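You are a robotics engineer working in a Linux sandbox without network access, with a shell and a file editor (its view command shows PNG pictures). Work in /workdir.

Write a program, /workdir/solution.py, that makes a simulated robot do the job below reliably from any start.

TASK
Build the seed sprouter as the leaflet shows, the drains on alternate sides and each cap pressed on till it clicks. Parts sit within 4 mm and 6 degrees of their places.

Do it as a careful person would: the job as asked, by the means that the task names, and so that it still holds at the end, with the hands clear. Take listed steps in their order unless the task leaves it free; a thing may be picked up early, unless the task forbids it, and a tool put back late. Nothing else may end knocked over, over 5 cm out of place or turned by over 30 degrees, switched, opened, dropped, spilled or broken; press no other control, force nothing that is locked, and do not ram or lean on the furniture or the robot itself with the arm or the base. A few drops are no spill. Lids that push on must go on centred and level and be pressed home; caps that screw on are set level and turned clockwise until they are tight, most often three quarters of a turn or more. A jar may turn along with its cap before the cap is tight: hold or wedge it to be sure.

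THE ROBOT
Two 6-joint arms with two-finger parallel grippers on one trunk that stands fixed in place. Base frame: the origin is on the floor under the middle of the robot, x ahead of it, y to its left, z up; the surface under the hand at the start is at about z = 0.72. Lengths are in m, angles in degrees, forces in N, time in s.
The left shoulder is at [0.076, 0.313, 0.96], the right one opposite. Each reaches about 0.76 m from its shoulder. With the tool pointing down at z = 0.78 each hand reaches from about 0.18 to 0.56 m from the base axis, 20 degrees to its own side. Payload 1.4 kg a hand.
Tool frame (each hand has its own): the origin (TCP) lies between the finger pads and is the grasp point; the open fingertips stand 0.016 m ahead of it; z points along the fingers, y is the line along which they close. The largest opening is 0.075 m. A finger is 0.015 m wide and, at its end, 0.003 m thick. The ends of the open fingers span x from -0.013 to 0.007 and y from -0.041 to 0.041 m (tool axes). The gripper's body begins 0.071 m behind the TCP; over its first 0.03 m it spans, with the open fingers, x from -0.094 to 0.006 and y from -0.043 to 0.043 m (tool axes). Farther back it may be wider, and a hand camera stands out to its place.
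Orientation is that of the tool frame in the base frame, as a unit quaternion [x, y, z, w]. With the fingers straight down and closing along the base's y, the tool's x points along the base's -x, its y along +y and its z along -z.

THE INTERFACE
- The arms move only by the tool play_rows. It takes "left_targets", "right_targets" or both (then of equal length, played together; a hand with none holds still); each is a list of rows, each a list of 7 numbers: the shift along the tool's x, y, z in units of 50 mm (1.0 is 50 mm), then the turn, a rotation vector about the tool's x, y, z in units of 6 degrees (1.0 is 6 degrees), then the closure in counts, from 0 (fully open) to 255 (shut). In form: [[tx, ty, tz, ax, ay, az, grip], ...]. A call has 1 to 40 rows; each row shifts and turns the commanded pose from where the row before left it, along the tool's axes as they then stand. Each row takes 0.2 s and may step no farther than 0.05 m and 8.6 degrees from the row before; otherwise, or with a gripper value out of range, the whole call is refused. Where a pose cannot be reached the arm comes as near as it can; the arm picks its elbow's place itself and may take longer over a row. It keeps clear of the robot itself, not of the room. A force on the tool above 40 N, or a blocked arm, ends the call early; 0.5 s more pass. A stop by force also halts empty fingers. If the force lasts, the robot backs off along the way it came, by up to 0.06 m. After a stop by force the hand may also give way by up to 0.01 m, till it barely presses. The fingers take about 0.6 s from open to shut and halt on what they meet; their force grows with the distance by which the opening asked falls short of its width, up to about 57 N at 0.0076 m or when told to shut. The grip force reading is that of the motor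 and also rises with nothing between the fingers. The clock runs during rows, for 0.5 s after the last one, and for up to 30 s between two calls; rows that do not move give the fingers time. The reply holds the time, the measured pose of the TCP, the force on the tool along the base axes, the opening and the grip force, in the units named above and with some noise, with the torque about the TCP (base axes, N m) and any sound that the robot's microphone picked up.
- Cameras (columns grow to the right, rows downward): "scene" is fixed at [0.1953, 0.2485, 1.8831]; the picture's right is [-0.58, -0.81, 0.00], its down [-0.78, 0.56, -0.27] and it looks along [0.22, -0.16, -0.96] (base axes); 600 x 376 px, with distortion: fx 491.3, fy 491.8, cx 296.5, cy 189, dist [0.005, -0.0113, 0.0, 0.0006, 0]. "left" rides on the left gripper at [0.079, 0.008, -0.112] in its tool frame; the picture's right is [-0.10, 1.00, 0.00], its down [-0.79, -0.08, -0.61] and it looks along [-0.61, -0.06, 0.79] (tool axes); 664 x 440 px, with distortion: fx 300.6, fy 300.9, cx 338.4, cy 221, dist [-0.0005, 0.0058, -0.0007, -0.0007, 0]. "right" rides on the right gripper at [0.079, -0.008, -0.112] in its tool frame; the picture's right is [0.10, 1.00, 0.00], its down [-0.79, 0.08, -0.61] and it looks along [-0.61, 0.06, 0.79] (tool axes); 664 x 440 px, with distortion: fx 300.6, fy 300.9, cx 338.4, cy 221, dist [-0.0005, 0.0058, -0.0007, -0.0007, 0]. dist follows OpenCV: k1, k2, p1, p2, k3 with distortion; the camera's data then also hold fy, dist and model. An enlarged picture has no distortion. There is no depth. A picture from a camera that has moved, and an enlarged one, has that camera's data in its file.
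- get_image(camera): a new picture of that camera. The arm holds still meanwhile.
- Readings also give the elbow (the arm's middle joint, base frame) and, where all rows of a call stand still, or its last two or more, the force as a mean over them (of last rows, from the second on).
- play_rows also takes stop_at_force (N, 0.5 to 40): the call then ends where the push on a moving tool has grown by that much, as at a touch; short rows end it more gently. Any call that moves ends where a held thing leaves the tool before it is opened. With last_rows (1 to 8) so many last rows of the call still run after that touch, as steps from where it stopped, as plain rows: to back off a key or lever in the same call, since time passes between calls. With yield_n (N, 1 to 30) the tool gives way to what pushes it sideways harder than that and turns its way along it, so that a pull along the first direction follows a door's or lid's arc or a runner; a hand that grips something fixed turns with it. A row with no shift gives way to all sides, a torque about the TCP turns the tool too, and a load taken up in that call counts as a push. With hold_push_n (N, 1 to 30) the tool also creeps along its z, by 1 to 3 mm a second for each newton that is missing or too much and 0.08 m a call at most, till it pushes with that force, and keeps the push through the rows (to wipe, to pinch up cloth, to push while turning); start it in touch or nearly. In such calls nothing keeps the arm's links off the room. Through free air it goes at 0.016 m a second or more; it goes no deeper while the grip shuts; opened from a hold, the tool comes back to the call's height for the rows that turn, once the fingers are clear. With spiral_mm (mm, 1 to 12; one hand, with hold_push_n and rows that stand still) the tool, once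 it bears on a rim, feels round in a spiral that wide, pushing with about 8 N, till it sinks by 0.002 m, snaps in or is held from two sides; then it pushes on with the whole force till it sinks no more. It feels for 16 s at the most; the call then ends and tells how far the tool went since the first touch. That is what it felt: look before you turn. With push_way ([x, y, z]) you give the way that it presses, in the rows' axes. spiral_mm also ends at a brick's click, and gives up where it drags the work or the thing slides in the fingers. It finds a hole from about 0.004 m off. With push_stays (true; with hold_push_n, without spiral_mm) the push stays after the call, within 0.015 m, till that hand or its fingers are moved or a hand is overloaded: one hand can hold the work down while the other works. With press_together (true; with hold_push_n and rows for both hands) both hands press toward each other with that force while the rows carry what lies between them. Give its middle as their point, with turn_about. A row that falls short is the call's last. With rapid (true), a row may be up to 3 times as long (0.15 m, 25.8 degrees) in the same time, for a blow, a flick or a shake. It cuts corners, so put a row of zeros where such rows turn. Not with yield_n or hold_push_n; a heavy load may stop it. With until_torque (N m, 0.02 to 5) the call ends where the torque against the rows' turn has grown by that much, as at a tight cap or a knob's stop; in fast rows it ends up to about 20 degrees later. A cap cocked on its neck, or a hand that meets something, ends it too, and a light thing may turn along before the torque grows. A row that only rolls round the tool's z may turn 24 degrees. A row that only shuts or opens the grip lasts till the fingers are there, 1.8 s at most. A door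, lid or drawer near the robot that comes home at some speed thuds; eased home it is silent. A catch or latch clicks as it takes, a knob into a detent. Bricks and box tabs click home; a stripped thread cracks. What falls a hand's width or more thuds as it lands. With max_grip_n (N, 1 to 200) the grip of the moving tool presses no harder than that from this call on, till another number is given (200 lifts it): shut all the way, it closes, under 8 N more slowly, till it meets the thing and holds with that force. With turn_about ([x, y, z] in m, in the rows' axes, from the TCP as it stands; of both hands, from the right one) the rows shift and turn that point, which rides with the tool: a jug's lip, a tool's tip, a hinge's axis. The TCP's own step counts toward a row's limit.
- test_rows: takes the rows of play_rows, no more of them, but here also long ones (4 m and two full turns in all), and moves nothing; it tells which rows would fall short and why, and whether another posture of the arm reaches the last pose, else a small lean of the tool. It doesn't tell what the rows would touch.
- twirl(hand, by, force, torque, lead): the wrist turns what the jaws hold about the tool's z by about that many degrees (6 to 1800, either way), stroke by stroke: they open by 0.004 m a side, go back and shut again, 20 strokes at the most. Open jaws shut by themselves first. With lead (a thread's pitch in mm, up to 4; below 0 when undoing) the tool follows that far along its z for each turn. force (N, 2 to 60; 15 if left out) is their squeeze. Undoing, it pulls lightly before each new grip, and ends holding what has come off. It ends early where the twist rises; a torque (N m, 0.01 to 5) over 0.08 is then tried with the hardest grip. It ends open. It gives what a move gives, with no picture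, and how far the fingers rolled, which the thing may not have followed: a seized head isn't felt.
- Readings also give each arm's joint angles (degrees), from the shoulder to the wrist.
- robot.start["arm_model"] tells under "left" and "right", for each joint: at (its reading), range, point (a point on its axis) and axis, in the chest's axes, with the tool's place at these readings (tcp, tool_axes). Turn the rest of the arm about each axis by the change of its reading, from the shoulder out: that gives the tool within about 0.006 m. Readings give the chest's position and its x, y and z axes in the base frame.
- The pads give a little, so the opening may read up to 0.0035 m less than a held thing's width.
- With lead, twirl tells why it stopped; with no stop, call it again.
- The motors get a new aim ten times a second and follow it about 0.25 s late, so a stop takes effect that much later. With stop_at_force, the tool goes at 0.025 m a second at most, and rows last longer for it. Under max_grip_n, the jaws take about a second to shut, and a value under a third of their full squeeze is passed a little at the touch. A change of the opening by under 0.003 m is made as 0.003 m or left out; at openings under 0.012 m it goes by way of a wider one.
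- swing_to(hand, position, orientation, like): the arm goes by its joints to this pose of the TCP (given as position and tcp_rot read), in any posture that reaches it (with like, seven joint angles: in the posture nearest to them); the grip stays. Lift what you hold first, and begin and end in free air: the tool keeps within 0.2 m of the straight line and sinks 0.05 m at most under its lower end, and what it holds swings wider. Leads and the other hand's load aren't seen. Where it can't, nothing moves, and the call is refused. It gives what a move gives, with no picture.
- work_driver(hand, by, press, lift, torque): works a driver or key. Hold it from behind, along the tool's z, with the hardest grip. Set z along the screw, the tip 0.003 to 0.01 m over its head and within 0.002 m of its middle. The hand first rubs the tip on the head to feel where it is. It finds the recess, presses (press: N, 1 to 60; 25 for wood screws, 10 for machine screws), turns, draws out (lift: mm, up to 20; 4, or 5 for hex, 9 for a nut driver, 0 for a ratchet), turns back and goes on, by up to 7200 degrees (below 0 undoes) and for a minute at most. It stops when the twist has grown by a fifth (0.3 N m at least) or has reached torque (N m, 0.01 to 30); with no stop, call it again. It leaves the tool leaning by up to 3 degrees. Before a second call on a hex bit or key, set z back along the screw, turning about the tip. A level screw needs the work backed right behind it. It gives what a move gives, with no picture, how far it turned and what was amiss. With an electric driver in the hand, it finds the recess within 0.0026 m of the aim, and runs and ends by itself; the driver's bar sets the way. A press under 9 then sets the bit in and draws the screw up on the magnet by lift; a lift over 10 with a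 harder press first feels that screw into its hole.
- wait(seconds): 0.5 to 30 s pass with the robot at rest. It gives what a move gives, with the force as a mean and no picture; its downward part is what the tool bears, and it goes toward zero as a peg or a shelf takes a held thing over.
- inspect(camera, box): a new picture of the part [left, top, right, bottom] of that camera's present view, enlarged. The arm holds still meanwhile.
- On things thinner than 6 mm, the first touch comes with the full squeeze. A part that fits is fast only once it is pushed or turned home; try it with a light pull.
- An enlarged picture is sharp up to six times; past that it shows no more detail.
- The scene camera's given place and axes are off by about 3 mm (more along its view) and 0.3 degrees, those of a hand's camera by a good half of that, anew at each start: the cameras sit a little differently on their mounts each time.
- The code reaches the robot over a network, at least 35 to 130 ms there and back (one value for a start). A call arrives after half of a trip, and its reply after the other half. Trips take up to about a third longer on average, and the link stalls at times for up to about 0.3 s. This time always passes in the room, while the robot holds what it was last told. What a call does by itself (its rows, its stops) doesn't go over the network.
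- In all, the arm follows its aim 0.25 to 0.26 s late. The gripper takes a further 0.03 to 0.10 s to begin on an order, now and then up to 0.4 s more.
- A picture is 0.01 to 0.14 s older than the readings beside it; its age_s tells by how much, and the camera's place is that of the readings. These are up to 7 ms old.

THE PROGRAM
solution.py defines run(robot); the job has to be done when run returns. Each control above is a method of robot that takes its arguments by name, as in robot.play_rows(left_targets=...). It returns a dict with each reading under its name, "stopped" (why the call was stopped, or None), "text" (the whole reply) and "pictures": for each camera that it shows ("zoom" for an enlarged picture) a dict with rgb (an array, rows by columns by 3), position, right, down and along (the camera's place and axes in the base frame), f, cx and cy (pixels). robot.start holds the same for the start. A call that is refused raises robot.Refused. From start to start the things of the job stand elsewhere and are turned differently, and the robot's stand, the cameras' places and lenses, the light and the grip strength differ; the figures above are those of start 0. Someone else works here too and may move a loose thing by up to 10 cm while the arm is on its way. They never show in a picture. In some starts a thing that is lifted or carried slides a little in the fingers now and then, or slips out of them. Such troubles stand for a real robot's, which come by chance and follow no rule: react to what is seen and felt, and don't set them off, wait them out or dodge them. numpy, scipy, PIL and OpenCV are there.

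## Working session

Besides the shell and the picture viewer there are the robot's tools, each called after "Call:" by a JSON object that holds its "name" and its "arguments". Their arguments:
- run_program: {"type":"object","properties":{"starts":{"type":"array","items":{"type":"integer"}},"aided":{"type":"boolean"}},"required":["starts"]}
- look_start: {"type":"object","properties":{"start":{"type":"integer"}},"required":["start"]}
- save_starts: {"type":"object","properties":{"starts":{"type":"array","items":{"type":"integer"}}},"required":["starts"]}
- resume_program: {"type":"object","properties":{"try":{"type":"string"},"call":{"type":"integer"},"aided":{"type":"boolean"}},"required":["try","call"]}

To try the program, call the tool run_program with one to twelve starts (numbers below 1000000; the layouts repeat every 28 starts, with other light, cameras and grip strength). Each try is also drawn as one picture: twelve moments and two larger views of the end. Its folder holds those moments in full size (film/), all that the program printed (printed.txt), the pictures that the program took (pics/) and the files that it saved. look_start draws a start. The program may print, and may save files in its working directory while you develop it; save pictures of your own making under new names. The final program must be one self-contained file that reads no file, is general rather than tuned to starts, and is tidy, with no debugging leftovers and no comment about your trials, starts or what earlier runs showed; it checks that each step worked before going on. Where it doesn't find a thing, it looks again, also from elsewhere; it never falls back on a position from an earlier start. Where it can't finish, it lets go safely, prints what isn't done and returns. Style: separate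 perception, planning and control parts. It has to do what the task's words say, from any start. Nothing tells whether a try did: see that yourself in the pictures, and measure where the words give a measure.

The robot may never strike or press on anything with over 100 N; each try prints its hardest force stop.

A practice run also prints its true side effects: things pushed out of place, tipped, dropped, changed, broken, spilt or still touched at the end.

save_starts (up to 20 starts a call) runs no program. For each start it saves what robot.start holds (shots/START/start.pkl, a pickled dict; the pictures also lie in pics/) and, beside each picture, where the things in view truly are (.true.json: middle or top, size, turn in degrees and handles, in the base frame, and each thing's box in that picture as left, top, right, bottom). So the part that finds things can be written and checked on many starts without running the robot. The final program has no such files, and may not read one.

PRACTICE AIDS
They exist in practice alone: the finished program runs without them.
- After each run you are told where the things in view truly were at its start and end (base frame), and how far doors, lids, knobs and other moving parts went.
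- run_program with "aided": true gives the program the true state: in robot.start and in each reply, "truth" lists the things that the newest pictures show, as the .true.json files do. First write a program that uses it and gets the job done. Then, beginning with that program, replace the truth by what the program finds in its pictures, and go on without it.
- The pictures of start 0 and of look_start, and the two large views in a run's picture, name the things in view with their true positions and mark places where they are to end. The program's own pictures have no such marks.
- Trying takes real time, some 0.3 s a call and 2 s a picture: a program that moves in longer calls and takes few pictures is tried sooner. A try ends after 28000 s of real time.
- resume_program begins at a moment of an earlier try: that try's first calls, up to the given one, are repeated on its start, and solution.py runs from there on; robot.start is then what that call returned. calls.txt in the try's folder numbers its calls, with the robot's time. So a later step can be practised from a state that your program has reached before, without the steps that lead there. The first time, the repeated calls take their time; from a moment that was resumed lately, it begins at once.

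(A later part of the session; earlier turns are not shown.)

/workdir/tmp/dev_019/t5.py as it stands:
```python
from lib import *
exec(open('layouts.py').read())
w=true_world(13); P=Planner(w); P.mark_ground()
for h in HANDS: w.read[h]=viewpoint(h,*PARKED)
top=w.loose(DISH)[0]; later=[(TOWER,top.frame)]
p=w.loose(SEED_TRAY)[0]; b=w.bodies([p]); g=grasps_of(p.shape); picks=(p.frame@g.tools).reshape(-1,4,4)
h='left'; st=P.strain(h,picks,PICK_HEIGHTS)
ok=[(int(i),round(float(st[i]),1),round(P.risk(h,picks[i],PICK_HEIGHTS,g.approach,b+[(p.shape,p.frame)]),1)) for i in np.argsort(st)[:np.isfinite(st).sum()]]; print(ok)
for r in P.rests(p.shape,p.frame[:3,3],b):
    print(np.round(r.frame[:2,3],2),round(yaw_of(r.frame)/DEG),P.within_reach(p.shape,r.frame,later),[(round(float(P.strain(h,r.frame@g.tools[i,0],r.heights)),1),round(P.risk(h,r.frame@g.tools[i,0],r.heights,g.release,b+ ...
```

```bash
cd /workdir && cat dev/p6_motion.py; sed -n 1,200p dev/p7_job.py
```

```text
# ======================================================================================
# Control
# ======================================================================================


class Mishap(Exception):
    """Something went wrong that another attempt may mend."""


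def size_of(miss, radius=0.07):
    """How far a step moves a thing of this radius, with its height counting half."""
    return max(length(miss[:2]), abs(miss[2]) / 2, radius * length(miss[3:]))


class Motion:
    """Moves one arm at a time. In free air a hand is taken to be at its aim; in touch the aim is kept."""

    ROW_SHIFT, ROW_TURN, ROWS = 46 * MM, 8.2 * DEG, 40
    HOP = 8 * MM
    TOUCH = 5.5

    def __init__(self, robot, world, planner):
        self.robot, self.world, self.planner = robot, world, planner
        self.closure = {hand: 0 for hand in HANDS}
        self.aims = {}
        self.clicked = False

    def play(self, hand, steps):
        """Plays steps (shift and turn in the tool's axes), and listens."""
        rows = [[float(v) for v in np.r_[step[:3] / (50 * MM), step[3:] / (6 * DEG)]] + [self.closure[hand]] for step in steps]
        try:
            reply = self.robot.play_rows(**{hand + "_targets": rows})
        except self.robot.Refused as refusal:
            raise Mishap(f"a move of the {hand} arm was refused: {refusal}") from refusal
        self.world.note(reply)
        heard = [line for line in reply["text"].splitlines() if line.startswith("heard")]
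        self.clicked |= any(word in line for line in heard for word in ("snap", "click"))
        if reply["stopped"]:
            self.aims.pop(hand, None)
            raise Mishap(f"the {hand} arm was stopped: {reply['stopped']}")
        if "would meet the other arm" in reply["text"]:
            raise Mishap("the arms are in each other's way")

    def aim(self, hand):
        return self.aims.get(hand, self.world.read[hand])

    def lag(self, hand):
        """How far the tool stays over its aim, because something bears it."""
        return (self.world.read[hand] - self.aim(hand))[2, 3]

    def walk(self, hand, aims, in_touch=False):
        """Leads the aim through these poses, a row for each."""
        frames = [self.aim(hand)] + list(aims)
        steps = [step_between(pose(), inverse(a) @ b) for a, b in zip(frames, frames[1:])]
        self.aims.pop(hand, None)
        for first in range(0, len(steps), self.ROWS):
            self.play(hand, steps[first:first + self.ROWS])
        if in_touch:
            self.aims[hand] = frames[-1]

    def eased(self, frames, pace):
        """Poses, one for a row, that pass along these frames, easing in and out."""
        steps = [step_between(a, b) for a, b in zip(frames, frames[1:])]
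        effort = np.r_[0, np.cumsum([max(length(s[:3]) / self.ROW_SHIFT, length(s[3:]) / self.ROW_TURN, 1e-6) for s in steps])]
        shares = np.linspace(0, 1, 3 + int(1.5 * effort[-1] / pace))[1:]
        marks = np.interp(effort[-1] * (shares - np.sin(2 * math.pi * shares) / (4 * math.pi)), effort, np.arange(len(frames)))
        indices = np.minimum(marks.astype(int), len(steps) - 1)
        return [nudged(frames[index], (mark - index) * steps[index]) for index, mark in zip(indices, marks)]

    def settle(self, hand, tool, within, tries=2):
        """Brings the tool to this pose, always from above, so that the joints' friction acts the same way."""
        goal = self.world.reading_for(hand, tool)
        for _ in range(tries):
            read = self.world.read[hand]
            if size_of(step_between(read, goal)) < within:
                break
            over = shifted(goal, self.HOP * UP)
            pause = [over] if over[2, 3] > read[2, 3] else []
            self.walk(hand, self.eased([self.aim(hand), over], 0.35) + pause + self.eased([over, goal], 0.2))
            if self.world.force[hand][2] > self.TOUCH and (self.world.read[hand] - goal)[2, 3] > 2 * MM:
                self.lift(hand, 2 * self.HOP)
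                raise Mishap(f"the {hand} hand has met something on its way down")

    def lift(self, hand, height):
        read = self.world.read[hand]
        self.walk(hand, self.eased([self.aim(hand), read, shifted(read, height * UP)], 0.35))

    def back_off(self, hand, distance):
        read = self.world.read[hand]
        self.walk(hand, self.eased([self.aim(hand), read @ pose(None, -distance * UP)], 0.35))

    def inch(self, hand, shift):
        """Moves the aim by a small shift, in touch or nearly."""
        self.walk(hand, [shifted(self.aim(hand), share * shift) for share in (0.5, 1.0)], in_touch=True)

    def push(self, hand, readings, force):
        """Passes along these readings with a push straight down, by aiming each soft joint as far beyond as it gives."""
        aims = [ARMS[hand].straining(reading, -force * UP) for reading in readings]
        self.walk(hand, self.eased([self.aim(hand), *aims], 0.3), in_touch=True)

    def travel(self, hand, tool):
        """Brings the tool through free air to this pose."""
        if size_of(step_between(self.world.tool(hand), tool), 0.15) > 8 * MM:
            route = self.planner.route(hand, tool)
            if route is None:
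                raise Mishap(f"no free way for the {hand} arm")
            self.walk(hand, self.eased([self.aim(hand), *route], 1.0))

    def grip(self, hand, opening):
        closure = int(round(255 * (1 - opening / WIDEST)))
        if closure != self.closure[hand]:
            self.closure[hand] = closure
            self.play(hand, np.zeros((2, 6)))
# Poses to look from: swing toward the arm's own side, distance from its axis, height and lean.
VIEWPOINTS = {"left": ((-42, 0.25, 1.0, 3), (-12, 0.23, 1.01, 0), (22, 0.22, 1.01, 0), (14, 0.40, 1.0, 15), (-12, 0.42, 1.0, 15),
                       (-35, 0.42, 1.0, 15)),
              "right": ((-40, 0.25, 1.0, 3), (-28, 0.42, 1.0, 15), (0, 0.42, 1.0, 15), (-5, 0.23, 1.01, 0))}
PARKED = (10, 0.23, 0.99, 10)
KIT = [DISH, SEED_TRAY, SEED_TRAY, SEED_TRAY, WATER_TRAY, LID, holder_shape(HOLDER_SLOTS), VENT_CAP] + [SIPHON_CAP] * 4


def viewpoint(hand, swing, distance, z, lean):
    heading = ARMS[hand].side * swing * DEG
    return tool_pose(np.r_[ARMS[hand].base[:2] + distance * rot_z(heading)[:2, 0], z], heading, lean * DEG)


class Scout:
    """Moves the cameras about to find the kit's parts, and to find them again when they are gone."""

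    def __init__(self, world, eyes, planner, motion):
        self.world, self.eyes, self.planner, self.motion = world, eyes, planner, motion
        self.missing, self.fallen = list(KIT), False
        self.last_loss = np.array([0.5, 0.0, TABLE])
        self.dice = np.random.default_rng(0)

    def park(self, hand):
        self.motion.travel(hand, viewpoint(hand, *PARKED))

    def scan(self, camera, wanted=None):
        for shape in self.eyes.scan(camera, wanted or self.missing, self.fallen):
            self.missing.remove(shape)
        self.fallen &= bool(self.missing)
        self.planner.mark_ground()

    def scan_from(self, hand, view):
        try:
            self.park(other_hand(hand))
            self.motion.grip(hand, 0.0)
            self.motion.travel(hand, viewpoint(hand, *view))
        except Mishap as mishap:
            print(mishap)
        self.scan(hand)

    def survey(self):
        """Looks over the whole table. The dish, as the scene camera sees it, gives the hands' cameras a first bearing."""
        for hand in HANDS:
            self.motion.grip(hand, 0.0)
            self.park(hand)
        if DISH in self.missing:
            self.scan("scene", [DISH])
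        for hand in HANDS:
            for view in VIEWPOINTS[hand]:
                self.scan_from(hand, view)
        self.park("right")
        for part in self.world.parts:
            if part.shape in (DISH, *TRAYS):
                self.eyes.look("scene", part)

    def search(self):
        """Looks for what is missing: from where the cameras are, from the viewpoints, and from near them."""
        def remoteness(choice):
            camera = self.world.lens[choice[0]].moved(viewpoint(choice[0], *choice[1]) @ self.world.mount(choice[0]))
            return length(camera.project(self.last_loss) - camera.centre) + 1000 * length(camera.eye - self.last_loss)

        for camera in HANDS + ("scene",):
            if self.missing:
                self.scan(camera)
        choices = sorted(((hand, view) for hand in HANDS for view in VIEWPOINTS[hand] if not self.world.held(hand)), key=remoteness)
        for stray in (0, 1):
            for hand, view in choices:
                if self.missing:
                    self.scan_from(hand, view + stray * self.dice.uniform(-1, 1, 4) * (14, 0.04, 0.0, 6))
            if self.missing:
                self.fallen = True
                self.scan("scene")

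    def forget(self, part):
        """Counts the part as missing. Unless it stood on the table and can't topple, it may now lie any way round."""
        self.last_loss = self.world.frame(part)[:3, 3]
        self.fallen |= bool(part.hand) or part.shape in CAPS or self.last_loss[2] > TABLE + 3 * MM or tilt_of(part.frame) > 2 * DEG
        self.world.parts.remove(part)
        self.missing.append(DIVIDER if part.shape is FLAT_DIVIDER else part.shape)

    def find_stack(self, camera, top):
        """Looks for the stack, which is not where it was."""
        if not any(self.eyes.follow(eye, top) for eye in (camera, "scene", other_hand(camera))) and not top.built:
            self.forget(top)

    def check_around(self, hand, place, without):
        """Makes sure that the loose parts near a place, where the hand is about to go down, are still where they were."""
        for part in self.world.loose():
            if part is not without and length((part.frame[:3, 3] - place)[:2]) < 0.17 + part.shape.size[1] / 2:
                looks = []
                for camera in (hand, "scene", other_hand(hand)):
                    if True not in looks and self.eyes.in_view(camera, part):
                        looks.append(self.eyes.look(camera, part, nudge(part), self.eyes.SURE))
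                if False in looks and True not in looks:
                    self.forget(part)
                    raise Mishap(f"the {part.shape.name} has been moved")


class Handler:
    """Takes, drags, sets down and fits single parts, and checks each move in pictures."""

    def __init__(self, world, eyes, planner, motion, scout):
        self.world, self.eyes, self.planner, self.motion, self.scout = world, eyes, planner, motion, scout
        self.wary = True

    def approach(self, part, hand, grasp, heights):
        """Comes down to the grasp by these heights, measuring the part at each."""
        def above(height):
            return shifted(self.world.frame(part) @ grasp, height * UP)

        self.motion.travel(hand, above(heights[0]))
        for height in heights:
            within, first = 1.5 * MM + 0.07 * height, height == heights[0]
            for _ in range(3):
                self.motion.settle(hand, above(height), within)
                there = self.eyes.look(hand, part, nudge(part), self.eyes.SURE if first else 0.5)
                if there is False:
                    self.give_up(part, f"the {part.shape.name} is not where it was")
                if size_of(step_between(self.world.tool(hand), above(height))) < within:
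                    break
            if first and self.wary:
                self.scout.check_around(hand, above(0.0)[:3, 3], there and part)

    def give_up(self, part, reason):
        """Stops reaching for a part, which then has to be found anew unless the other hand has it."""
        if not part.hand:
            self.scout.forget(part)
        raise Mishap(reason)

    def touch_down(self, part, hand, grasp):
        """Comes down to a grasp at which the fingertips bear lightly on something."""
        self.approach(part, hand, grasp, (PICK_HEIGHTS[-1], 25 * MM, 6 * MM))
        self.motion.inch(hand, ((part.frame @ grasp - self.world.tool(hand))[2, 3] - 3.5 * MM) * UP)

    def take(self, source, carry):
        """Takes the part that the source offers, from where it stands or from the other hand, and gives it."""
        world, motion, hand, grasps = self.world, self.motion, carry.hand, grasps_of(source.shape)
        part, giver = source.part, source.part.hand
        if not giver:
            self.scout.park(other_hand(hand))
        motion.grip(hand, grasps.approach)
        if source.shape is FLAT_DIVIDER:
            self.touch_down(part, hand, carry.grasp)
        else:
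            self.approach(part, hand, source.offset @ carry.grasp, PICK_HEIGHTS[::-1])
        motion.grip(hand, 0.0)
        if not self.holds(hand, source.shape):
            motion.grip(hand, grasps.approach)
            self.give_up(part, f"the fingers missed the {source.shape.name}")
        if source.rest:
            part.shape, part = source.rest, world.add(source.shape, part.frame @ source.offset, spread(MM, DEG))
        else:
            part.shape, part.frame = source.shape, part.frame @ source.offset
        world.pinch(part, hand, carry.grasp)
        if giver:
            motion.grip(giver, grasps_of(FLAT_DIVIDER).approach)
            motion.back_off(giver, 50 * MM)
        motion.lift(hand, PICK_HEIGHTS[-1])
        self.see_held(hand, part)
        return part

    def pass_over(self, part, seat):
        """Turns a divider that was picked up flat onto its edge, and takes it with the other hand. Tells whether there was a way."""
        meeting = self.planner.meeting(part, seat)
        if meeting:
            tool, source, carry = meeting
            self.scout.park(carry.hand)
            self.motion.travel(part.hand, tool)
            self.see_held(part.hand, part)
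            self.take(source, carry)
        return bool(meeting)

    def drag(self, part, carry):
        """Draws the part over the table with the tips of the shut fingers."""
        motion, hand = self.motion, carry.hand
        self.scout.park(other_hand(hand))
        motion.grip(hand, 0.0)
        self.touch_down(part, hand, carry.grasp)
        start = self.world.read[hand]
        motion.push(hand, [start], 3.0)
        motion.push(hand, [shifted(start, share * (carry.seat.frame - part.frame)[:3, 3]) for share in np.linspace(0, 1.1, 6)], 3.0)
        motion.lift(hand, PICK_HEIGHTS[-1])
        self.scout.forget(part)

    def holds(self, hand, shape):
        opening = self.world.opening[hand]
        return opening > 0.8 * MM and abs(opening - grasps_of(shape).width) < 3.6 * MM

    def see_held(self, camera, part):
        """Measures a held part, which may have slid a little or far. Tells what a look tells."""
        self.feel_held(part)
        seen = self.eyes.look(camera, part, slide(part))
        return self.eyes.look(camera, part, slide(part, 2.5)) if seen is False else seen

    def feel_held(self, part):
        if not self.holds(part.hand, part.shape):
            raise Mishap(f"the {part.shape.name} slipped out")

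    def miss(self, part, seat, height=0.0):
        """The step from this height over the seat to where the part is."""
```

```bash
cd /workdir && sed -n 200,490p dev/p7_job.py
```

```text
        """The step from this height over the seat to where the part is."""
        step = step_between(shifted(seat.frame, height * UP), self.world.frame(part))
        step[5] *= bool(part.shape.period)
        return step

    def proud(self, part, seat):
        """How far the highest corner of the part stands over where it should be."""
        return (apply(self.world.frame(part), part.shape.corners) - apply(seat.frame, part.shape.corners))[:, 2].max()

    def bring(self, part, seat, height, within):
        self.motion.settle(part.hand, shifted(seat.frame, height * UP) @ inverse(part.frame), within)

    def lower(self, part, seat):
        """Lowers the part till something bears it. A cap goes in short steps, so that it presses little if it catches."""
        stride, give = (2.5 * MM, 2.8 * MM) if part.shape in CAPS else (5 * MM, 4 * MM)
        for _ in range(14):
            left = self.miss(part, seat)[2]
            if left < -5 * MM or self.motion.lag(part.hand) > (1.2 * MM if left < 2 * MM else give):
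                break
            self.motion.inch(part.hand, -min(stride, max(left + 0.5 * MM, 2 * MM)) * UP)

    def plumb(self, hand, base, watcher):
        """By the cap that the hand holds, draws the layers within their play till the top one is over the dish."""
        dish = next(part for part in self.world.parts if part.shape is DISH)
        for _ in range(6):
            self.world.loosen(base, on_table(base.shape, 1.5 * MM, 0.5 * DEG))
            if not self.eyes.look(watcher, base, nudge(base)):
                return
            offset = (dish.frame - base.frame)[:3, 3] * (1, 1, 0)
            if length(offset) < 1.2 * MM:
                return
            self.motion.inch(hand, offset * min(1.0, 3 * MM / length(offset)))

    def watch(self, part, base, watcher):
        """Measures the held part against its base, and makes sure that both are as expected."""
        self.feel_held(part)
        seen = there = None
        if part.shape not in (LID, *TRAYS) or watcher not in HANDS:
            there = self.eyes.look(part.hand, base, nudge(base))
        if part.shape not in CAPS:
            seen, there = self.eyes.compare(watcher, part, base)
        if there is False:
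            self.check_base(base, watcher)
        if not seen and self.see_held(watcher, part) is False and watcher in HANDS and not self.see_held(part.hand, part):
            self.world.loosen(part, slide(part))
            raise Mishap(f"the {part.shape.name} is not seen in the fingers as expected")

    def check_base(self, base, watcher):
        if self.eyes.look(watcher, base, nudge(base)) is False and watcher in HANDS:
            self.scout.find_stack(watcher, base)
            raise Mishap(f"the {base.shape.name} is not where it was")

    def press(self, hand):
        """Presses straight down, harder and harder, till a click is heard or the push is as hard as a cap can need."""
        line = self.world.read[hand]
        for force in np.arange(6.0, 35.0, 3.5):
            line = shifted(line, (self.world.read[hand] - line)[2, 3] * UP)
            if not self.motion.clicked and self.world.force[hand][2] < 31:
                self.motion.push(hand, [line], force)
        self.motion.push(hand, [line], 0.0)

    def let_go(self, part, seat):
        hand = part.hand
        self.world.hand_over(part, None)
        self.motion.grip(hand, grasps_of(part.shape).release)
        self.world.loosen(part, spread(MM, DEG))
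        self.motion.lift(hand, seat.heights[-1])

    def carry_over(self, part, seat):
        """Carries the held part to where its way down to the seat begins."""
        self.scout.park(other_hand(part.hand))
        self.motion.travel(part.hand, shifted(seat.frame, seat.entry * UP) @ inverse(part.frame))
        self.see_held(part.hand, part)

    def set_down(self, part, seat):
        hand = part.hand
        self.carry_over(part, seat)
        if self.wary:
            self.scout.check_around(hand, seat.frame[:3, 3], part)
        self.bring(part, seat, seat.gates[0], 1.5 * MM)
        self.lower(part, seat)
        self.let_go(part, seat)
        self.world.reset(part, levelled(part.frame, TABLE), nudge(part))
        if toppled(seat.frame) or self.eyes.look(hand, part) is False:
            self.scout.forget(part)

    def post_watcher(self, part, seat):
        """Sets the free hand where its camera sees the seat. Gives the camera that is to watch."""
        watcher = other_hand(part.hand)
        lookout = self.planner.lookout(watcher, part, seat)
        if lookout is None:
            self.scout.park(watcher)
            return "scene"
        self.motion.grip(watcher, 0.0)
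        self.motion.travel(watcher, lookout)
        return watcher

    def align(self, part, seat, watcher, stops):
        """Leads the part down by these stops (height and leeway), measuring it against the base at each."""
        for height, within in stops:
            for _ in range(4):
                self.bring(part, seat, height, 0.7 * within)
                self.watch(part, seat.base, watcher)
                miss = size_of(self.miss(part, seat, height), part.shape.size[1] / 2)
                if miss < within:
                    break
            if miss > within + MM:
                raise Mishap(f"the {part.shape.name} does not line up")

    def insert(self, part, seat, watcher):
        """Lowers the part into its seat. Where it catches, it is lifted and lined up anew."""
        stops = [(seat.entry, 5 * MM), (seat.gates[0] + 10 * MM, 2 * MM)]
        for _ in range(3):
            self.align(part, seat, watcher, stops + [(gate, 0.7 * MM) for gate in seat.gates])
            self.motion.clicked, stops = False, []
            self.lower(part, seat)
            if part.shape in CAPS:
                self.see_held(watcher, part)
            else:
                self.watch(part, seat.base, watcher)
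            if self.proud(part, seat) < 4 * MM or self.motion.clicked:
                return
            self.motion.lift(part.hand, seat.gates[0])
            self.world.loosen(part, slide(part, 0.4))
            self.world.loosen(seat.base, on_table(seat.base.shape, 1.5 * MM, DEG))
            self.check_base(seat.base, watcher)
        raise Mishap(f"the {part.shape.name} does not go in")

    def install(self, part, seat):
        """Fits the held part onto its seat, and checks that it sits there."""
        hand, base = part.hand, seat.base
        self.carry_over(part, seat)
        watcher = self.post_watcher(part, seat)
        self.check_base(base, watcher)
        self.insert(part, seat, watcher)
        if part.shape in CAPS:
            self.press(hand)
        fast = part.shape in CAPS and self.motion.clicked
        if fast and watcher in HANDS:
            self.plumb(hand, base, watcher)
        self.let_go(part, seat)
        self.eyes.look(watcher, base, nudge(base))
        if fast:
            self.world.reset(part, seat.frame, spread(0.5 * MM, 0.5 * DEG))
        else:
            self.check_seating(part, seat, (watcher, hand))

    def check_seating(self, part, seat, cameras):
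        for slack in (spread(2 * MM, 2 * DEG), spread(7 * MM, 7 * DEG)):
            if any([self.eyes.look(camera, part, slack) for camera in cameras]):
                break
        else:
            self.scout.forget(part)
            raise Mishap(f"the {part.shape.name} is not on its seat")
        if part.shape in CAPS:
            raise Mishap(f"the {part.shape.name} has not clicked")
        miss = self.miss(part, seat)
        if length(miss[:2]) > 2.8 * MM or self.proud(part, seat) > 3 * MM or length(miss[3:]) > 4.5 * DEG:
            raise Mishap(f"the {part.shape.name} does not sit right")


# The leaflet's steps: the part, and for a tray the side of its drain (degrees from straight ahead).
LEAFLET = [(SEED_TRAY, -90), (DIVIDER, None), (SIPHON_CAP, None), (SEED_TRAY, 90), (DIVIDER, None), (SIPHON_CAP, None),
           (SEED_TRAY, -90), (DIVIDER, None), (SIPHON_CAP, None), (WATER_TRAY, 90), (SIPHON_CAP, None),
           (LID, None), (VENT_CAP, None)]


class Job:
    """Works through the leaflet, with several attempts at each step."""

    ATTEMPTS, DRAGS = 14, 7

    def __init__(self, robot):
        self.world = World(robot.start)
        self.eyes, self.planner = Eyes(robot, self.world), Planner(self.world)
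        self.motion = Motion(robot, self.world, self.planner)
        self.scout = Scout(self.world, self.eyes, self.planner, self.motion)
        self.handler = Handler(self.world, self.eyes, self.planner, self.motion, self.scout)
        self.stack, self.drags = [], 0

    def load(self):
        return next((part for part in self.world.parts if part.hand), None)

    def top(self):
        """The part that the next one goes on."""
        if not self.stack and not self.world.loose(DISH):
            raise Mishap("the dish is not found")
        return (self.stack or self.world.loose(DISH))[-1]

    def clear_way(self, part):
        """Brings the part nearer, or turns it up, if it is out of reach or would be once the sprouter has grown."""
        later = [(TOWER, levelled(self.top().frame, TABLE))]
        if part.shape in (DISH, DIVIDER, *HOLDERS) or self.planner.within_reach(part.shape, part.frame, later):
            return
        if carry := self.planner.rescue(part, later):
            self.handler.set_down(self.handler.take(Source(part), carry), carry.seat)
        elif part.shape in DRAG_STANCES and self.drags < self.DRAGS and (carry := self.planner.drag(part, later)):
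            self.drags += 1
            self.handler.drag(part, carry)
        if carry:
            self.scout.search()

    def attempt(self, shape, side):
        """Brings a step of the leaflet nearer to its end. Tells whether it is done."""
        self.scout.search()
        if not self.load():
            for part in self.world.loose():
                if part in self.world.parts:
                    self.clear_way(part)
        part, goal = self.load(), seat_on(self.top(), shape, side)
        if part:
            seat = None if self.planner.setbacks % 4 == 3 and part.shape is not DIVIDER else goal
        else:
            source, carry = self.planner.fetch(shape, goal)
            if not carry:
                raise Mishap(f"no {shape.name} is within reach")
            part, seat = self.handler.take(source, carry), carry.seat
        if seat and part.shape is FLAT_DIVIDER and shape is DIVIDER and self.handler.pass_over(part, goal):
            seat = goal
        seat = seat and part.shape is shape and self.planner.placing(part, [seat])
        if seat and seat.base:
            self.handler.install(part, seat)
            seat.base.built = part.built = True
            self.stack += [part] * (shape in (LID, *TRAYS))
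            return True
        self.put_away(part, seat)
        return False

    def put_away(self, part, seat=None):
        """Sets the held part down on the table."""
        seat = seat or self.planner.resting(part)
        if not seat:
            raise Mishap(f"there is no free place for the {part.shape.name}")
        self.handler.set_down(part, seat)

    def recover(self):
        """Notes what has left the fingers, and gets the hands clear."""
        for hand in HANDS:
            part = self.world.held(hand)
            if part and not self.handler.holds(hand, part.shape):
                self.scout.forget(part)
            if self.planner.clearance(hand) < 15 * MM:
                self.motion.lift(hand, 55 * MM)

    def persist(self, action, attempts):
        """Repeats an action, recovering from mishaps, till it tells that it is done. Tells whether it did."""
        troubled, setbacks = False, 0
        for _ in range(attempts):
            self.handler.wary = setbacks < attempts // 2
            self.planner.reconsider(setbacks)
            try:
                if troubled:
                    self.recover()
                troubled = False
                if action():
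                    return True
            except Mishap as mishap:
                print(mishap)
                troubled, setbacks = True, setbacks + 1
        return False

    def finish(self):
        """Sets down what is still held, and takes both hands away."""
        if self.load():
            self.put_away(self.load())
        for hand in HANDS:
            self.scout.park(hand)
        return True

    def run(self):
        self.persist(lambda: self.scout.survey() or True, 2)
        for index, (shape, side) in enumerate(LEAFLET):
            if not self.persist(lambda: self.attempt(shape, side), self.ATTEMPTS):
                print("Not done:", ", ".join(shape.name for shape, _ in LEAFLET[index:]))
                break
        else:
            print("The sprouter is built.")
        self.persist(lambda: self.recover() or self.finish(), 3)


def run(robot):
    Job(robot).run()
```

```bash
cd /workdir && cat dev/lib.py dev/sub.py dev/trace.py; echo ------; cat dev/x_rec.py; echo -----; cat dev/d3.py; echo ----; cat dev/show.py dev/pv.py; cat ov.sh tr.sh; ls runs | tail -30
```

```text
import glob as _g
for _f in sorted(_g.glob('/workdir/dev/p[0-9]*_*.py'))+['/workdir/dev/dbg.py','/workdir/dev/fits.py']:
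    exec(compile(open(_f).read(),_f,'exec'))
def sub(f,pairs):
    s=open(f).read()
    for a,b in pairs:
        assert a in s,(f,a)
        s=s.replace(a,b)
    open(f,'w').write(s)
def between(f,a,b,new):
    s=open(f).read(); i=s.index(a); j=s.index(b,i+1) if b else len(s)
    open(f,'w').write(s[:i]+new+s[j:])


# ---- dev tracing ----
import pickle, time, traceback, os
_T=open('trace.txt','w'); _S={'n':0,'t':0.0,'truth':{},'job':None}
def log(*a): print('%4d %6.1f'%(_S['n'],_S['t']),*a,file=_T,flush=True)
def fmt(step): return '[%s|%s]'%(' '.join('%.1f'%x for x in step[:3]/MM),' '.join('%.1f'%x for x in step[3:]/DEG))
def where(F): return '(%.0f,%.0f,%.1f y%.1f t%.1f)'%(F[0,3]/MM,F[1,3]/MM,(F[2,3]-TABLE)/MM,yaw_of(F)/DEG,tilt_of(F)/DEG)
class _Spy:
    def __init__(s,r): s._r=r; s.start=r.start; s.Refused=r.Refused
    def __getattr__(s,name):
        f=getattr(s._r,name)
        def g(**k):
            r=f(**k); _S['n']+=1; _S['t']=r.get('time_s',_S['t'])
            if 'truth' in r: _S['truth']=r['truth']
            if name=='play_rows':
                _S.setdefault('plays',[]).append((_S['n'],k,{a:b for a,b in r.items() if a not in ('pictures','text','truth')}))
                h='left' if 'left_targets' in k else 'right'; rows=np.array(k[h+'_targets']); o={a:b for a,b in k.items() if not a.endswith('_targets')}
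                log('   play',h[0],len(rows),'d=%.1f'%(np.linalg.norm(rows[:,:3].sum(0))*50),'g%d'%rows[-1,6],'(%.1f %.1f %.1f)'%tuple((np.array(r[h+'_position'])-TABLE*UP)/MM),'F',r[h+'_force'],'o=%.1f'%(r[h+'_opening']/MM),o or '',r['stopped'] or '')
                extra=[l for l in r['text'].split('\n') if not l.startswith(('left_','right_','chest','time_s')) and 'joints allow' not in l]
                if any(extra): log('   TEXT',' / '.join(extra)[:600])
            return r
        return g
_fit0=fit_edges
def fit_edges(picture,shape,guess,doubt,others=()):
    f=_fit0(picture,shape,guess,doubt,others)
    log('     fit',picture.camera[0],'x%.1f'%(picture.focal[0]/(491 if picture.camera=='scene' else 300)),shape.name,'n%d m%.2f %.2f r%.2f s%.2f'%(f.seen,f.main,f.minor,f.rings,f.score),fmt(step_between(guess,f.frame)),'sd',fmt(np.sqrt(np.diag(doubt))))
    _S.setdefault('fits',[]).append((_S['n'],picture.camera,picture.pose.copy(),np.packbits(picture.hidden),shape.name,getattr(shape,'slots',None),guess.copy(),doubt.copy(),f.frame.copy(),[(o.name,getattr(o,'slots',None),F.copy()) for o,F in others],bool(picture.lens.any())))
    return f
def _wrap(cls,name,before=None,after=None):
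    if not hasattr(cls,name): return
    f=getattr(cls,name)
    def g(self,*a,**k):
        if before: log(before(self,*a,**k))
        r=f(self,*a,**k)
        if after: log(after(self,r,*a,**k))
        return r
    setattr(cls,name,g)
def _rel(j,part,seat): return fmt(j.miss(part,seat))
_wrap(World,'add',after=lambda w,r,*a,**k:'ADD %s %s'%(r.shape.name,where(r.frame)))
_wrap(Handler,'take',before=lambda j,s,c:'TAKE %s %s %s lean %.0f cost %.1f %s'%(s.shape.name,where(j.world.frame(s.part)@s.offset),c.hand,math.acos(-c.grasp[2,2])/DEG,c.cost,'' if c.seat.base else 'RELAY'),
      after=lambda j,r,s,c:' held off plan %s'%fmt(step_between(inverse(c.grasp),r.frame)))
_wrap(Planner,'meeting',after=lambda P,r,p,s:'MEETING none' if r is None else 'MEETING giver %s %s taker cost %.1f'%(where(r[0]),np.round(P.world.joints_for(p.hand,r[0])/DEG),r[2].cost))
_wrap(Scout,'forget',before=lambda S,p:'FORGET %s %s'%(p.shape.name,where(S.world.frame(p))))
_wrap(Handler,'set_down',before=lambda j,p,s:'SET DOWN %s %s'%(p.shape.name,where(s.frame)))
_wrap(Handler,'drag',before=lambda j,p,c:'DRAG %s %s %s lean %.0f cost %.1f to %s'%(p.shape.name,where(p.frame),c.hand,math.acos(-c.grasp[2,2])/DEG,c.cost,where(c.seat.frame)))
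_wrap(Handler,'install',before=lambda j,p,s:'INSTALL %s on %s'%(p.shape.name,where(s.base.frame)),after=lambda j,r,p,s:'DONE %s rel %s at %s'%(p.shape.name,_rel(j,p,s),where(p.frame)))
_wrap(Handler,'bring',before=lambda j,p,s,h,*a,**k:'  bring to %.1f from %s'%(h/MM,_rel(j,p,s)))
_wrap(Handler,'lower',before=lambda j,p,s,*a:'  LOWER from %s in hand %s'%(_rel(j,p,s),where(p.frame)),after=lambda j,r,p,s,*a:'  lowered %s lag %.1f'%(_rel(j,p,s),j.motion.lag(p.hand)/MM))
_wrap(Handler,'press',after=lambda j,r,h:'  PRESSED clicked %s'%(j.motion.clicked))
_wrap(Handler,'let_go',before=lambda j,p,s,*a,**k:'  let go at %s'%_rel(j,p,s))
_wrap(Motion,'push',after=lambda m,r,h,R,f:'  pushed %.1f F %s drift %s'%(f,m.world.force[h],fmt(step_between(R[-1],m.world.read[h]))))
_wrap(World,'loosen',before=lambda w,p,d:'     loosen %s %.1f'%(p.shape.name,math.sqrt(np.diag(d)[:3].max())/MM))
_wrap(Scout,'survey',after=lambda j,r:'SURVEY missing %s errors %s\n'%([s.name for s in j.missing],[np.round(j.world.error[j.world.arm_states[h][:6]]/DEG,1) for h in HANDS])+'\n'.join('      %s %s'%(p.shape.name,where(p.frame)) for p in j.world.parts))
_wrap(Planner,'lookout',after=lambda P,r,h,p,s:'  lookout none' if r is None else '  lookout %s'%np.round(((r@P.world.mount(h))[:3,3]-s.frame[:3,3])/MM))
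_off=lambda j,b:np.round((b.frame-[q for q in j.world.parts if q.shape is DISH][0].frame)[:2,3]/MM,1)
_wrap(Handler,'plumb',before=lambda j,h,b,w:'  plumb from %s'%_off(j,b),after=lambda j,r,h,b,w:'  PLUMB %s'%_off(j,b))
_wrap(Motion,'inch',before=lambda m,h,s:'   inch %s lag %.1f'%(np.round(s/MM,1),m.lag(h)/MM))
_wrap(Job,'run',after=lambda j,r:'END stack '+' '.join('%s(%.1f,%.1f)'%(p.shape.name[:4],*((p.frame-[q for q in j.world.parts if q.shape is DISH][0].frame)[:2,3]/MM)) for p in j.stack))
_mi=Mishap.__init__
def _mish(self,*a): _mi(self,*a); log('MISHAP',*a)
Mishap.__init__=_mish
_run0=run
def run(robot):
    t0=time.process_time()
    try: _run0(_Spy(robot))
    except BaseException: log(traceback.format_exc()); raise
    finally:
        import zlib
        open('plays.bin','wb').write(zlib.compress(pickle.dumps((_S.get('plays',[]),{a:b for a,b in robot.start.items() if a not in ('pictures','text','truth')}))))
        open('fits.bin','wb').write(zlib.compress(pickle.dumps(_S.get('fits',[])))); log('END cpu %.0f'%(time.process_time()-t0))
------
def run(robot):
    job = Job(robot); w, H, M, P, S, E = job.world, job.handler, job.motion, job.planner, job.scout, job.eyes
    rng = np.random.default_rng(int(abs(robot.start['pictures']['left']['rgb'].astype(int).sum()) % 100000))
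    plan = {0: 0, 1: 1, 2: 2, 3: 1, 4: 2}
    over = H.carry_over
    def carry_over(part, seat):
        step = sum(p.built for p in w.parts) - any(p.built for p in w.parts)
        if seat.base and plan.get(step, 0):
            plan[step] -= 1; hand = part.hand
            S.park(other_hand(hand))
            route = P.route(hand, shifted(seat.frame, seat.entry * UP) @ inverse(part.frame))
            if route is not None and size_of(step_between(w.read[hand], route[-1])) > 0.05:
                aims = M.eased([M.aim(hand), *route], 1.0); k = int(len(aims) * rng.uniform(0.25, 0.75))
                frames = [M.aim(hand)] + list(aims); steps = [step_between(pose(), inverse(a) @ b) for a, b in zip(frames, frames[1:])][:k + 2]
                g = int(round(255 * (1 - (grasps_of(part.shape).width + 8 * MM) / WIDEST)))
                rows = [[float(v) for v in np.r_[s[:3] / (50 * MM), s[3:] / (6 * DEG)]] + [255 if i < k else g] for i, s in enumerate(steps)]
                w.note(robot.play_rows(**{hand + '_targets': rows})); M.closure[hand] = g
                log('DROP', part.shape.name, where(w.frame(part)))
                M.grip(hand, 0.0)
                raise Mishap('emulated drop')
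        over(part, seat)
    H.carry_over = carry_over
    del LEAFLET[5:]
    job.run()
-----
# offline stray scans on run 019
from d1 import *
import multiprocessing as mp
class Fake(Eyes):
    def picture(self,camera): return self.pic
    def look(self,*a,**k): return None
    def close_up(self,camera,points,margin):
        c=points.mean(0); best=None
        for z in self.zooms:
            if length(np.array(z.t['centre'])-c)<0.02:
                p=picture_of(z); u=p.project(points)
                if u.min()>0 and u[:,0].max()<p.width and u[:,1].max()<p.height:
                    p.pose=self.world.camera_pose(camera)@inverse(self.pic.read_pose)@p.read_pose; return p
        p=self.pic; u=p.project(points); pad=margin*p.focal[0]/length(c-p.eye); lo=np.maximum(u.min(0)-pad,0).astype(int); hi=np.minimum(u.max(0)+pad,(p.width,p.height)).astype(int)
        if (hi-lo).min()<8: return p
        q=copy.copy(p); k=2; q.rgb=cv2.resize(p.rgb,None,fx=k,fy=k,interpolation=cv2.INTER_CUBIC); q.height,q.width=q.rgb.shape[:2]; q.focal=p.focal*k; q.centre=(p.centre+.5)*k-.5
        q.tones=cv2.GaussianBlur(np.sqrt(q.rgb.astype(np.float32)/255),(0,0),0.6); q.hidden=cv2.resize(p.hidden,None,fx=k,fy=k,interpolation=cv2.INTER_NEAREST); q.pose=self.world.camera_pose(camera); return q
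def one(job):
    s,tag,shape_name=job; shape=BY[shape_name]
    S,parts=shots('019_start%d'%s); T=things(S,tag); st=pickle.load(open(f'/workdir/shots/{s}/start.pkl','rb')); out=[]; ims=[]
    for k,r in enumerate(S):
        if r.tag!=tag or r.t: continue
        w=World(st); t0=time.time()
        for t in T:
            sh=SHAPES.get(t['name'])
            if not sh or sh is DIVIDER or sh in CAPS: continue
            stacked=abs(t['centre'][2]-0.78)<0.002 or sh is DISH
            if sh is shape and not stacked or t['tilt']>2 or (t['centre'][2]>0.75 and not stacked): continue
            if sh in HOLDERS: sh=holder_shape(())
            w.add(sh,truth_pose(t),spread(MM,DEG)).built=stacked
        if not w.loose(DISH) and not any(p.shape is DISH for p in w.parts): pass
        pic=picture_of(r); n=len(w.error); w.doubt[:n,:n]*=0.002
        if r.cam in HANDS: w.read[r.cam]=pic.read_pose@inverse(w.given_mount[r.cam])
        w.given_mount[r.cam]=inverse(w._carrier(r.cam))@pic.pose
        E=Fake(None,w); E.pic=pic; E.zooms=[]
        for z in S[k+1:]:
            if not z.t: break
            E.zooms.append(z)
        n0=len(w.parts); E.scan(r.cam,[shape]*4,True); txt=[]
        for p in w.parts[n0:]:
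            m=apply(p.frame,p.shape.middle); c=min((t for t in T if SHAPES.get(t['name']) is shape),key=lambda t:length(np.array(t['centre'])-m)); e=(m-c['centre'])/MM
            tl=tilt_of(p.frame@(ON_EDGE[0] if p.shape is FLAT_DIVIDER else pose()))/DEG
            txt.append('%s#%d(z%.0f t%d):%s%s t%.0f'%(p.shape.name[:2],T.index(c),(c['centre'][2]-TABLE)/MM,c['tilt'],'FALSE' if length(e)>12 else '',np.round(e).astype(int),tl))
        if txt: out.append('   %d %s %s %.0fs'%(r.n,r.cam[0],' '.join(txt),time.time()-t0))
    return '%d %s %s truth %s\n'%(s,tag,shape_name,['#%d z%.0f t%d'%(T.index(t),(t['centre'][2]-TABLE)/MM,t['tilt']) for t in T if SHAPES.get(t['name']) is shape])+'\n'.join(out)
if __name__=='__main__':
    cv2.setNumThreads(1)
    jobs=[(int(s),sys.argv[1],sys.argv[2]) for s in sys.argv[3:]]
    with mp.Pool(2) as p:
        for r in p.imap(one,jobs): print(r,flush=True)
----
from lib import *
# show.py run scale cols n n n..
R=records(sys.argv[1]); ims=[]
for n in sys.argv[4:]:
    k=int(n.split(':')[1]) if ':' in n else 0
    r=[r for r in R if r.n==int(n.split(':')[0])][k]; p=picture_of(r)
    ims.append(label(overlay(p,[(r.shape,r.frame)],float(sys.argv[2]),r.others),'%s %s'%(n,r.cam)))
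montage(ims,'/workdir/tmp/a.png',int(sys.argv[3]))
# pv.py run scale cols n.. : plain pictures by call number
from lib import *
F=files_of('/workdir/runs/'+sys.argv[1]); ims=[]
for n in sys.argv[4:]:
    k=min(c for c in F if c>=int(n)); im=cv2.imread(F[k]); ims.append(label(cv2.resize(im,(int(664*float(sys.argv[2])),int(440*float(sys.argv[2]))),interpolation=cv2.INTER_AREA),'%d %s'%(k,F[k].split('_')[-1][:-4])))
montage(ims,'/workdir/tmp/a.png',int(sys.argv[3]))
#!/bin/bash
# overview of a run's trace after the survey
awk '/SURVEY/{f=1} f' runs/$1/trace.txt | grep -E '^ *[0-9]+ +[0-9.]+ [A-Z]' | grep -v SURVEY | awk -v a=${2:-0} -v b=${3:-99999} '$1>=a && $1<=b' | cut -c1-150
#!/bin/bash
# tr.sh run [from to]: trace; without a range only the headlines
f=/workdir/runs/$1/trace.txt
if [ -z "$2" ]; then grep -E "TAKE|DRAG|PLUMB|DONE|MISHAP|PRESSED|lowered|END|jaws|Error|TEXT|lookout none|SURVEY|Trace" $f | cut -c1-170
else awk -v a=$2 -v b=$3 '$1>=a && $1<=b' $f | sed 's/  */ /g' | cut -c1-190; fi
017_start6
017_start7
017_start8
017_start9
018_start12
018_start28
018_start30
018_start32
018_start33
018_start34
018_start35
018_start36
018_start37
018_start4
018_start40
018_start41
019_start0
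019_start11
019_start2
019_start6
019_start7
019_start9
020_start0
020_start11
020_start13
020_start2
020_start3
020_start6
020_start7
020_start9
```

```bash
cd /workdir && cat dev/dbg.py dev/d1.py dev/t5.py dev/x_drop.py; ls runs/020_start2 runs/019_start0; df -h . | tail -1
```

```text
import glob, json, pickle, sys, os, time
def load(run,n):
    f=glob.glob(f'/workdir/runs/{run}/pics/{n:03d}_*.png')[0]
    d=json.load(open(f[:-4]+'.json')); d['rgb']=cv2.imread(f)[:,:,::-1].copy()
    return Picture(d,f.split('_')[-1][:-4])
def overlay(pic,items,scale=1.5,others=(),mask=True):
    im=pic.rgb[:,:,::-1].copy()
    if mask:
        e=cv2.morphologyEx(pic.hidden,cv2.MORPH_GRADIENT,np.ones((2,2),np.uint8))>0; im[e]=(255,255,0)
    im=cv2.resize(im,None,fx=scale,fy=scale,interpolation=cv2.INTER_CUBIC)
    for shape,T in items:
        P,_,K=visible_edges(pic,shape,T,others)
        for u,k in zip(pic.project(P),K):
            cv2.circle(im,tuple(np.round(((u+0.5)*scale-0.5)*16).astype(int).tolist()),14,[(255,0,255),(255,60,0),(0,0,160)][k],-1,cv2.LINE_AA,4)
    return im
def fmt(step): return '[%s] mm [%s] deg'%(' '.join('%5.1f'%x for x in step[:3]/MM),' '.join('%5.2f'%x for x in step[3:]/DEG))
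def truth_pose(t):
    return upright(t['centre'][0],t['centre'][1],t['foot_top_z'][0],t['yaw']*DEG)
SHAPES={'green seed tray':SEED_TRAY,'blue water tray':WATER_TRAY,'white drip dish':DISH,'sprouter lid':LID,'red siphon cap':SIPHON_CAP,'yellow vent cap':VENT_CAP,'white tray divider':DIVIDER,'divider holder':holder_shape(HOLDER_SLOTS)}
sys.path.insert(0,'/workdir')
from tools import montage
def scatter(panels,cols=3,size=(380,300),path='/workdir/tmp/a.png'):
    ims=[]
    for title,series in panels:
        im=np.full((size[1],size[0],3),255,np.uint8); allp=np.vstack([np.c_[x,y] for x,y in series]); lo,hi=allp.min(0),allp.max(0); hi=np.maximum(hi,lo+1e-9)
        f=lambda p:tuple(int(v) for v in (20+(p[0]-lo[0])/(hi[0]-lo[0])*(size[0]-40),size[1]-20-(p[1]-lo[1])/(hi[1]-lo[1])*(size[1]-50)))
        cv2.line(im,f((lo[0],0)),f((hi[0],0)),(200,200,200)); cv2.line(im,f((0,lo[1])),f((0,hi[1])),(200,200,200))
        for k,(x,y) in enumerate(series):
            for p in zip(x,y): cv2.circle(im,f(p),2,[(200,0,0),(0,0,220),(0,150,0),(0,150,200),(150,0,150),(0,0,0)][k%6],-1)
        cv2.putText(im,'%s x %.3g..%.3g y %.3g..%.3g'%(title,lo[0],hi[0],lo[1],hi[1]),(4,14),0,0.42,(0,0,0),1); ims.append(im)
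    montage(ims,path,cols)
from lib import *
def shots(run):
    d='/workdir/runs/'+run; S,parts=pickle.loads(open(d+'/shots.bin','rb').read()); F=files_of(d); out=[]
    for tag,n,cam,P,hid,truth,t in S:
        r=Rec(); r.n,r.cam,r.P,r.hid,r.dir,r.tag,r.truth,r.t=n,cam,P,hid,d,tag,truth,t; out.append(r)
    return out,parts
def things(S,tag):
    th={}
    for r in S:
        if r.tag==tag and r.truth:
            for t in r.truth: th[t['name'],tuple(np.round(t['centre'],2))]=t
    return list(th.values())
if __name__=='__main__':
    ims=[]
    for s in (0,2,6,7,9,11):
        S,parts=shots('019_start%d'%s)
        print(s,'; '.join('%s z%.0f t%s'%(t['name'].split()[-2][:3]+t['name'].split()[-1][:3],(t['centre'][2]-TABLE)/MM,t['tilt']) for t in things(S,'small') if 'cap' in t['name'] or t['name']=='white tray divider'))
        print('   ','; '.join('%s z%.0f t%s'%(t['name'],(t['centre'][2]-TABLE)/MM,t['tilt']) for t in things(S,'large') if t['name'] in SHAPES and SHAPES[t['name']] in (LID,*TRAYS)))
        ims.append(label(cv2.imread(files_of(S[0].dir)[[r for r in S if r.tag=='large' and r.cam=='right'][0].n]),str(s)))
    montage([cv2.resize(i,None,fx=.8,fy=.8) for i in ims],'/workdir/tmp/a.png',3)
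from lib import *
exec(open('layouts.py').read())
def put(w,h,T): w.read[h]=T
REST={h:viewpoint(h,*PARKED) for h in HANDS}
kind=sys.argv[1]
for s in map(int,sys.argv[2:]):
  rng=np.random.default_rng(s)
  for rep in range(4):
    t0=time.time()
    w=true_world(s); P=Planner(w); P.mark_ground(); top=w.loose(DISH)[0]; top.built=True
    for h in HANDS: put(w,h,REST[h]); w.opening[h]=0.0
    for k in range(1+rep%3):
        t=w.loose(SEED_TRAY)[0]; t.frame=seat_on(top,SEED_TRAY,-90*(-1)**k).frame; t.built=True; top=t
    later=[(TOWER,levelled(top.frame,TABLE))]; out=[]
    sh=FLAT_DIVIDER if kind=='flat' else CAPS[rep%2]
    src=[p for p in w.parts if (p.shape in HOLDERS if kind=='flat' else p.shape in CAPS)]; src=src[rng.integers(len(src))]
    while True:
        a=rng.uniform(0,1); xy=a*src.frame[:2,3]+(1-a)*top.frame[:2,3]+rng.normal(0,0.05,2)
        F=upright(*xy,TABLE,rng.uniform(0,7)) if kind=='flat' else rested(sh,rot_z(rng.uniform(0,7))@rot_y(math.pi if rep>1 else math.pi/2),(*xy,TABLE))
        if gaps(apply(F,sh.points),w.bodies(),False).min()>MM: break
    if kind=='flat' and rep==3: F=top.frame@upright(0,rng.choice([-1,1])*rng.uniform(0.018,0.04),FLOOR*MM,90*DEG)
    p=w.add(sh,F,spread(MM,DEG)); out.append(sh.name+' (%.2f %.2f) gap %.0f'%(*F[:2,3],gaps(apply(F,sh.points),w.bodies([p]),False).min()/MM))
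    for _ in range(4):
        if P.within_reach(p.shape,p.frame,later): break
        c=P.rescue(p,later); tag='rescue'
        if not c and not toppled(p.frame): c=P.drag(p,later); tag='drag'
        out.append('[%s %s %.0fs]'%(tag,c and '%s%.1f/%d t%.0f'%(c.hand[0],c.cost,round(math.acos(-(p.frame@c.grasp)[2,2])/DEG),tilt_of(c.seat.frame)/DEG),time.time()-t0))
        if not c: break
        p.frame=c.seat.frame
        if not toppled(p.frame): p.frame=levelled(p.frame,TABLE)
        else: p.frame=rested(sh,rot_z(math.atan2(p.frame[1,2],p.frame[0,2]))@rot_y(math.pi/2),(*p.frame[:2,3],TABLE))
    if kind=='flat':
        seat=seat_on(top,DIVIDER,None); c=P.rescue(p,[])
        if not c: out.append('NO PICK')
        else:
            h=c.hand; out.append('pick %s%.1f/%d off %.0f %.0fs'%(h[0],c.cost,round(math.acos(-c.grasp[2,2])/DEG),c.grasp[1,3]/MM,time.time()-t0))
            put(w,h,shifted(p.frame@c.grasp,0.07*UP)); p.hand=h; p.frame=inverse(c.grasp); w.opening[h]=0.022
            m=P.meeting(p,seat)
            if not m: out.append('NO MEETING')
            else:
                T,src,c=m; r1=P.route(h,T); put(w,h,T); o=c.hand; w.opening[o]=0.018; U=w.frame(p)@src.offset
                r2=P.route(o,shifted(U@c.grasp,0.07*UP))
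                pts,room=P.cloud(o,w.joints_for(o,raised(U@c.grasp,PICK_HEIGHTS)),0.018,stride=2); b=P.arm_gaps(h,w.joints(h)[None])(pts)-1.4*room
                out.append('meet %s y%.0f J%s taker %.1f/%d off %.0f gap %.0f between %.0f'%(np.round(U[:3,3],2),yaw_of(U)/DEG,np.round(w.joints(h)/DEG).astype(int),c.cost,round(math.acos(-c.grasp[2,2])/DEG),c.grasp[1,3]/MM,(gaps(pts,[gripper_body(T,0.022)])-room).min()/MM,b[:,room>0].min()/MM)+' NOROUTE1'*(r1 is None)+' NOROUTE2'*(r2 is None))
    print(s,' '.join(out),'%.0fs'%(time.time()-t0),flush=True)
def run(robot):
    import pickle
    job = Job(robot); w, H, M, P, S, E = job.world, job.handler, job.motion, job.planner, job.scout, job.eyes
    rng = np.random.default_rng(int(abs(robot.start['pictures']['left']['rgb'].astype(int).sum()) % 100000))
    job.persist(lambda: S.survey() or True, 2); S.search()
    job.persist(lambda: job.attempt(SEED_TRAY, -90), 4)
    H.wary = False
    def walk_drop(hand, aims, k, opening):
        frames = [M.aim(hand)] + list(aims); steps = [step_between(pose(), inverse(a) @ b) for a, b in zip(frames, frames[1:])][:k + 2]
        g = int(round(255 * (1 - opening / WIDEST)))
        rows = [[float(v) for v in np.r_[s[:3] / (50 * MM), s[3:] / (6 * DEG)]] + [255 if i < k else g] for i, s in enumerate(steps)][-40:]
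        w.note(robot.play_rows(**{hand + '_targets': rows})); M.closure[hand] = g
        log('DROP at', where(frames[min(k + 1, len(frames) - 1)]))
    def drop(shape, low):
        seat = seat_on(job.top(), shape, 90)
        if shape is VENT_CAP: seat = seat_on(job.top(), SIPHON_CAP, 90)
        source, carry = P.fetch(shape, seat)
        if not carry: return
        lift = M.lift
        if low:
            def lift2(hand, height):
                read = w.read[hand]; aims = M.eased([read, shifted(read, height * UP)], 0.35)
                walk_drop(hand, aims, int(rng.integers(2, 7)), grasps_of(shape).width + 8 * MM); raise Mishap('dropped')
            M.lift = lift2
        try:
            part = H.take(source, carry); hand = part.hand
            route = P.route(hand, shifted(carry.seat.frame, (carry.seat.entry + rng.uniform(0, 0.07)) * UP) @ inverse(part.frame))
            aims = M.eased([M.aim(hand), *route], 1.0)
            walk_drop(hand, aims, int(len(aims) * rng.uniform(0.25, 0.9)), grasps_of(shape).width + 8 * MM)
        except Mishap: pass
        M.lift = lift
        if job.load(): w.parts.remove(job.load())
        job.recover(); S.park(carry.hand)
    shots = []
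    def shoot(tag):
        for camera, view in [('scene', None)] + [(h, v) for h in HANDS for v in VIEWPOINTS[h]]:
            if view:
                S.park(other_hand(camera)); M.grip(camera, 0.0); M.travel(camera, viewpoint(camera, *view))
            S.missing = []; E.scan.__func__(E, camera, []) if False else None
            known = [p for p in w.parts if p.built and E.in_view(camera, p)]
            for p in known[-1:]: E.look(camera, p)
            pic = E.picture(camera); truth = _S['truth']
            shots.append((tag, _S['n'], camera, pic.pose.copy(), np.packbits(pic.hidden), truth, None))
            things = truth['things'] if isinstance(truth, dict) and 'things' in truth else truth
            if isinstance(things, dict): things = things.get(camera, [])
            try:
                for t in things:
                    c = np.array(t['centre'])
                    if tag == 'small' and ('cap' in t['name'] or t['name'] == 'white tray divider') and pic.shows(pic.project(c[None]), 20)[0] and (camera == 'scene' or length(c - pic.eye) < 0.47):
                        z = E.close_up(camera, c[None], 75 * MM if 'divider' in t['name'] else 30 * MM)
                        shots.append((tag, _S['n'], camera, z.pose.copy(), np.packbits(z.hidden), None, t))
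            except Exception: log(traceback.format_exc())
        S.park('right'); S.park('left')
        open('shots.bin', 'wb').write(pickle.dumps((shots, [(p.shape.name, getattr(p.shape, 'slots', None), p.frame, p.built) for p in w.parts])))
    for shape, low in [(DIVIDER, True), (DIVIDER, False), (DIVIDER, False), (SIPHON_CAP, True), (SIPHON_CAP, False), (SIPHON_CAP, False), (SIPHON_CAP, False), (VENT_CAP, False)]:
        try: drop(shape, low)
        except Mishap: pass
    shoot('small')
    for shape, low in [(SEED_TRAY, False), (WATER_TRAY, False), (LID, False)]:
        try:
            if shape is LID: drop(shape, low)
            else: drop(shape, low)
        except Mishap: pass
    shoot('large')
runs/019_start0:
calls.txt
film
film.png
fits.bin
pics
plays.bin
printed.txt
shots.bin
solution.py
trace.txt

runs/020_start2:
calls.txt
film
film.png
fits.bin
pics
plays.bin
printed.txt
solution.py
trace.txt
/dev/vda        252G  8.3G   73G  11% /
```

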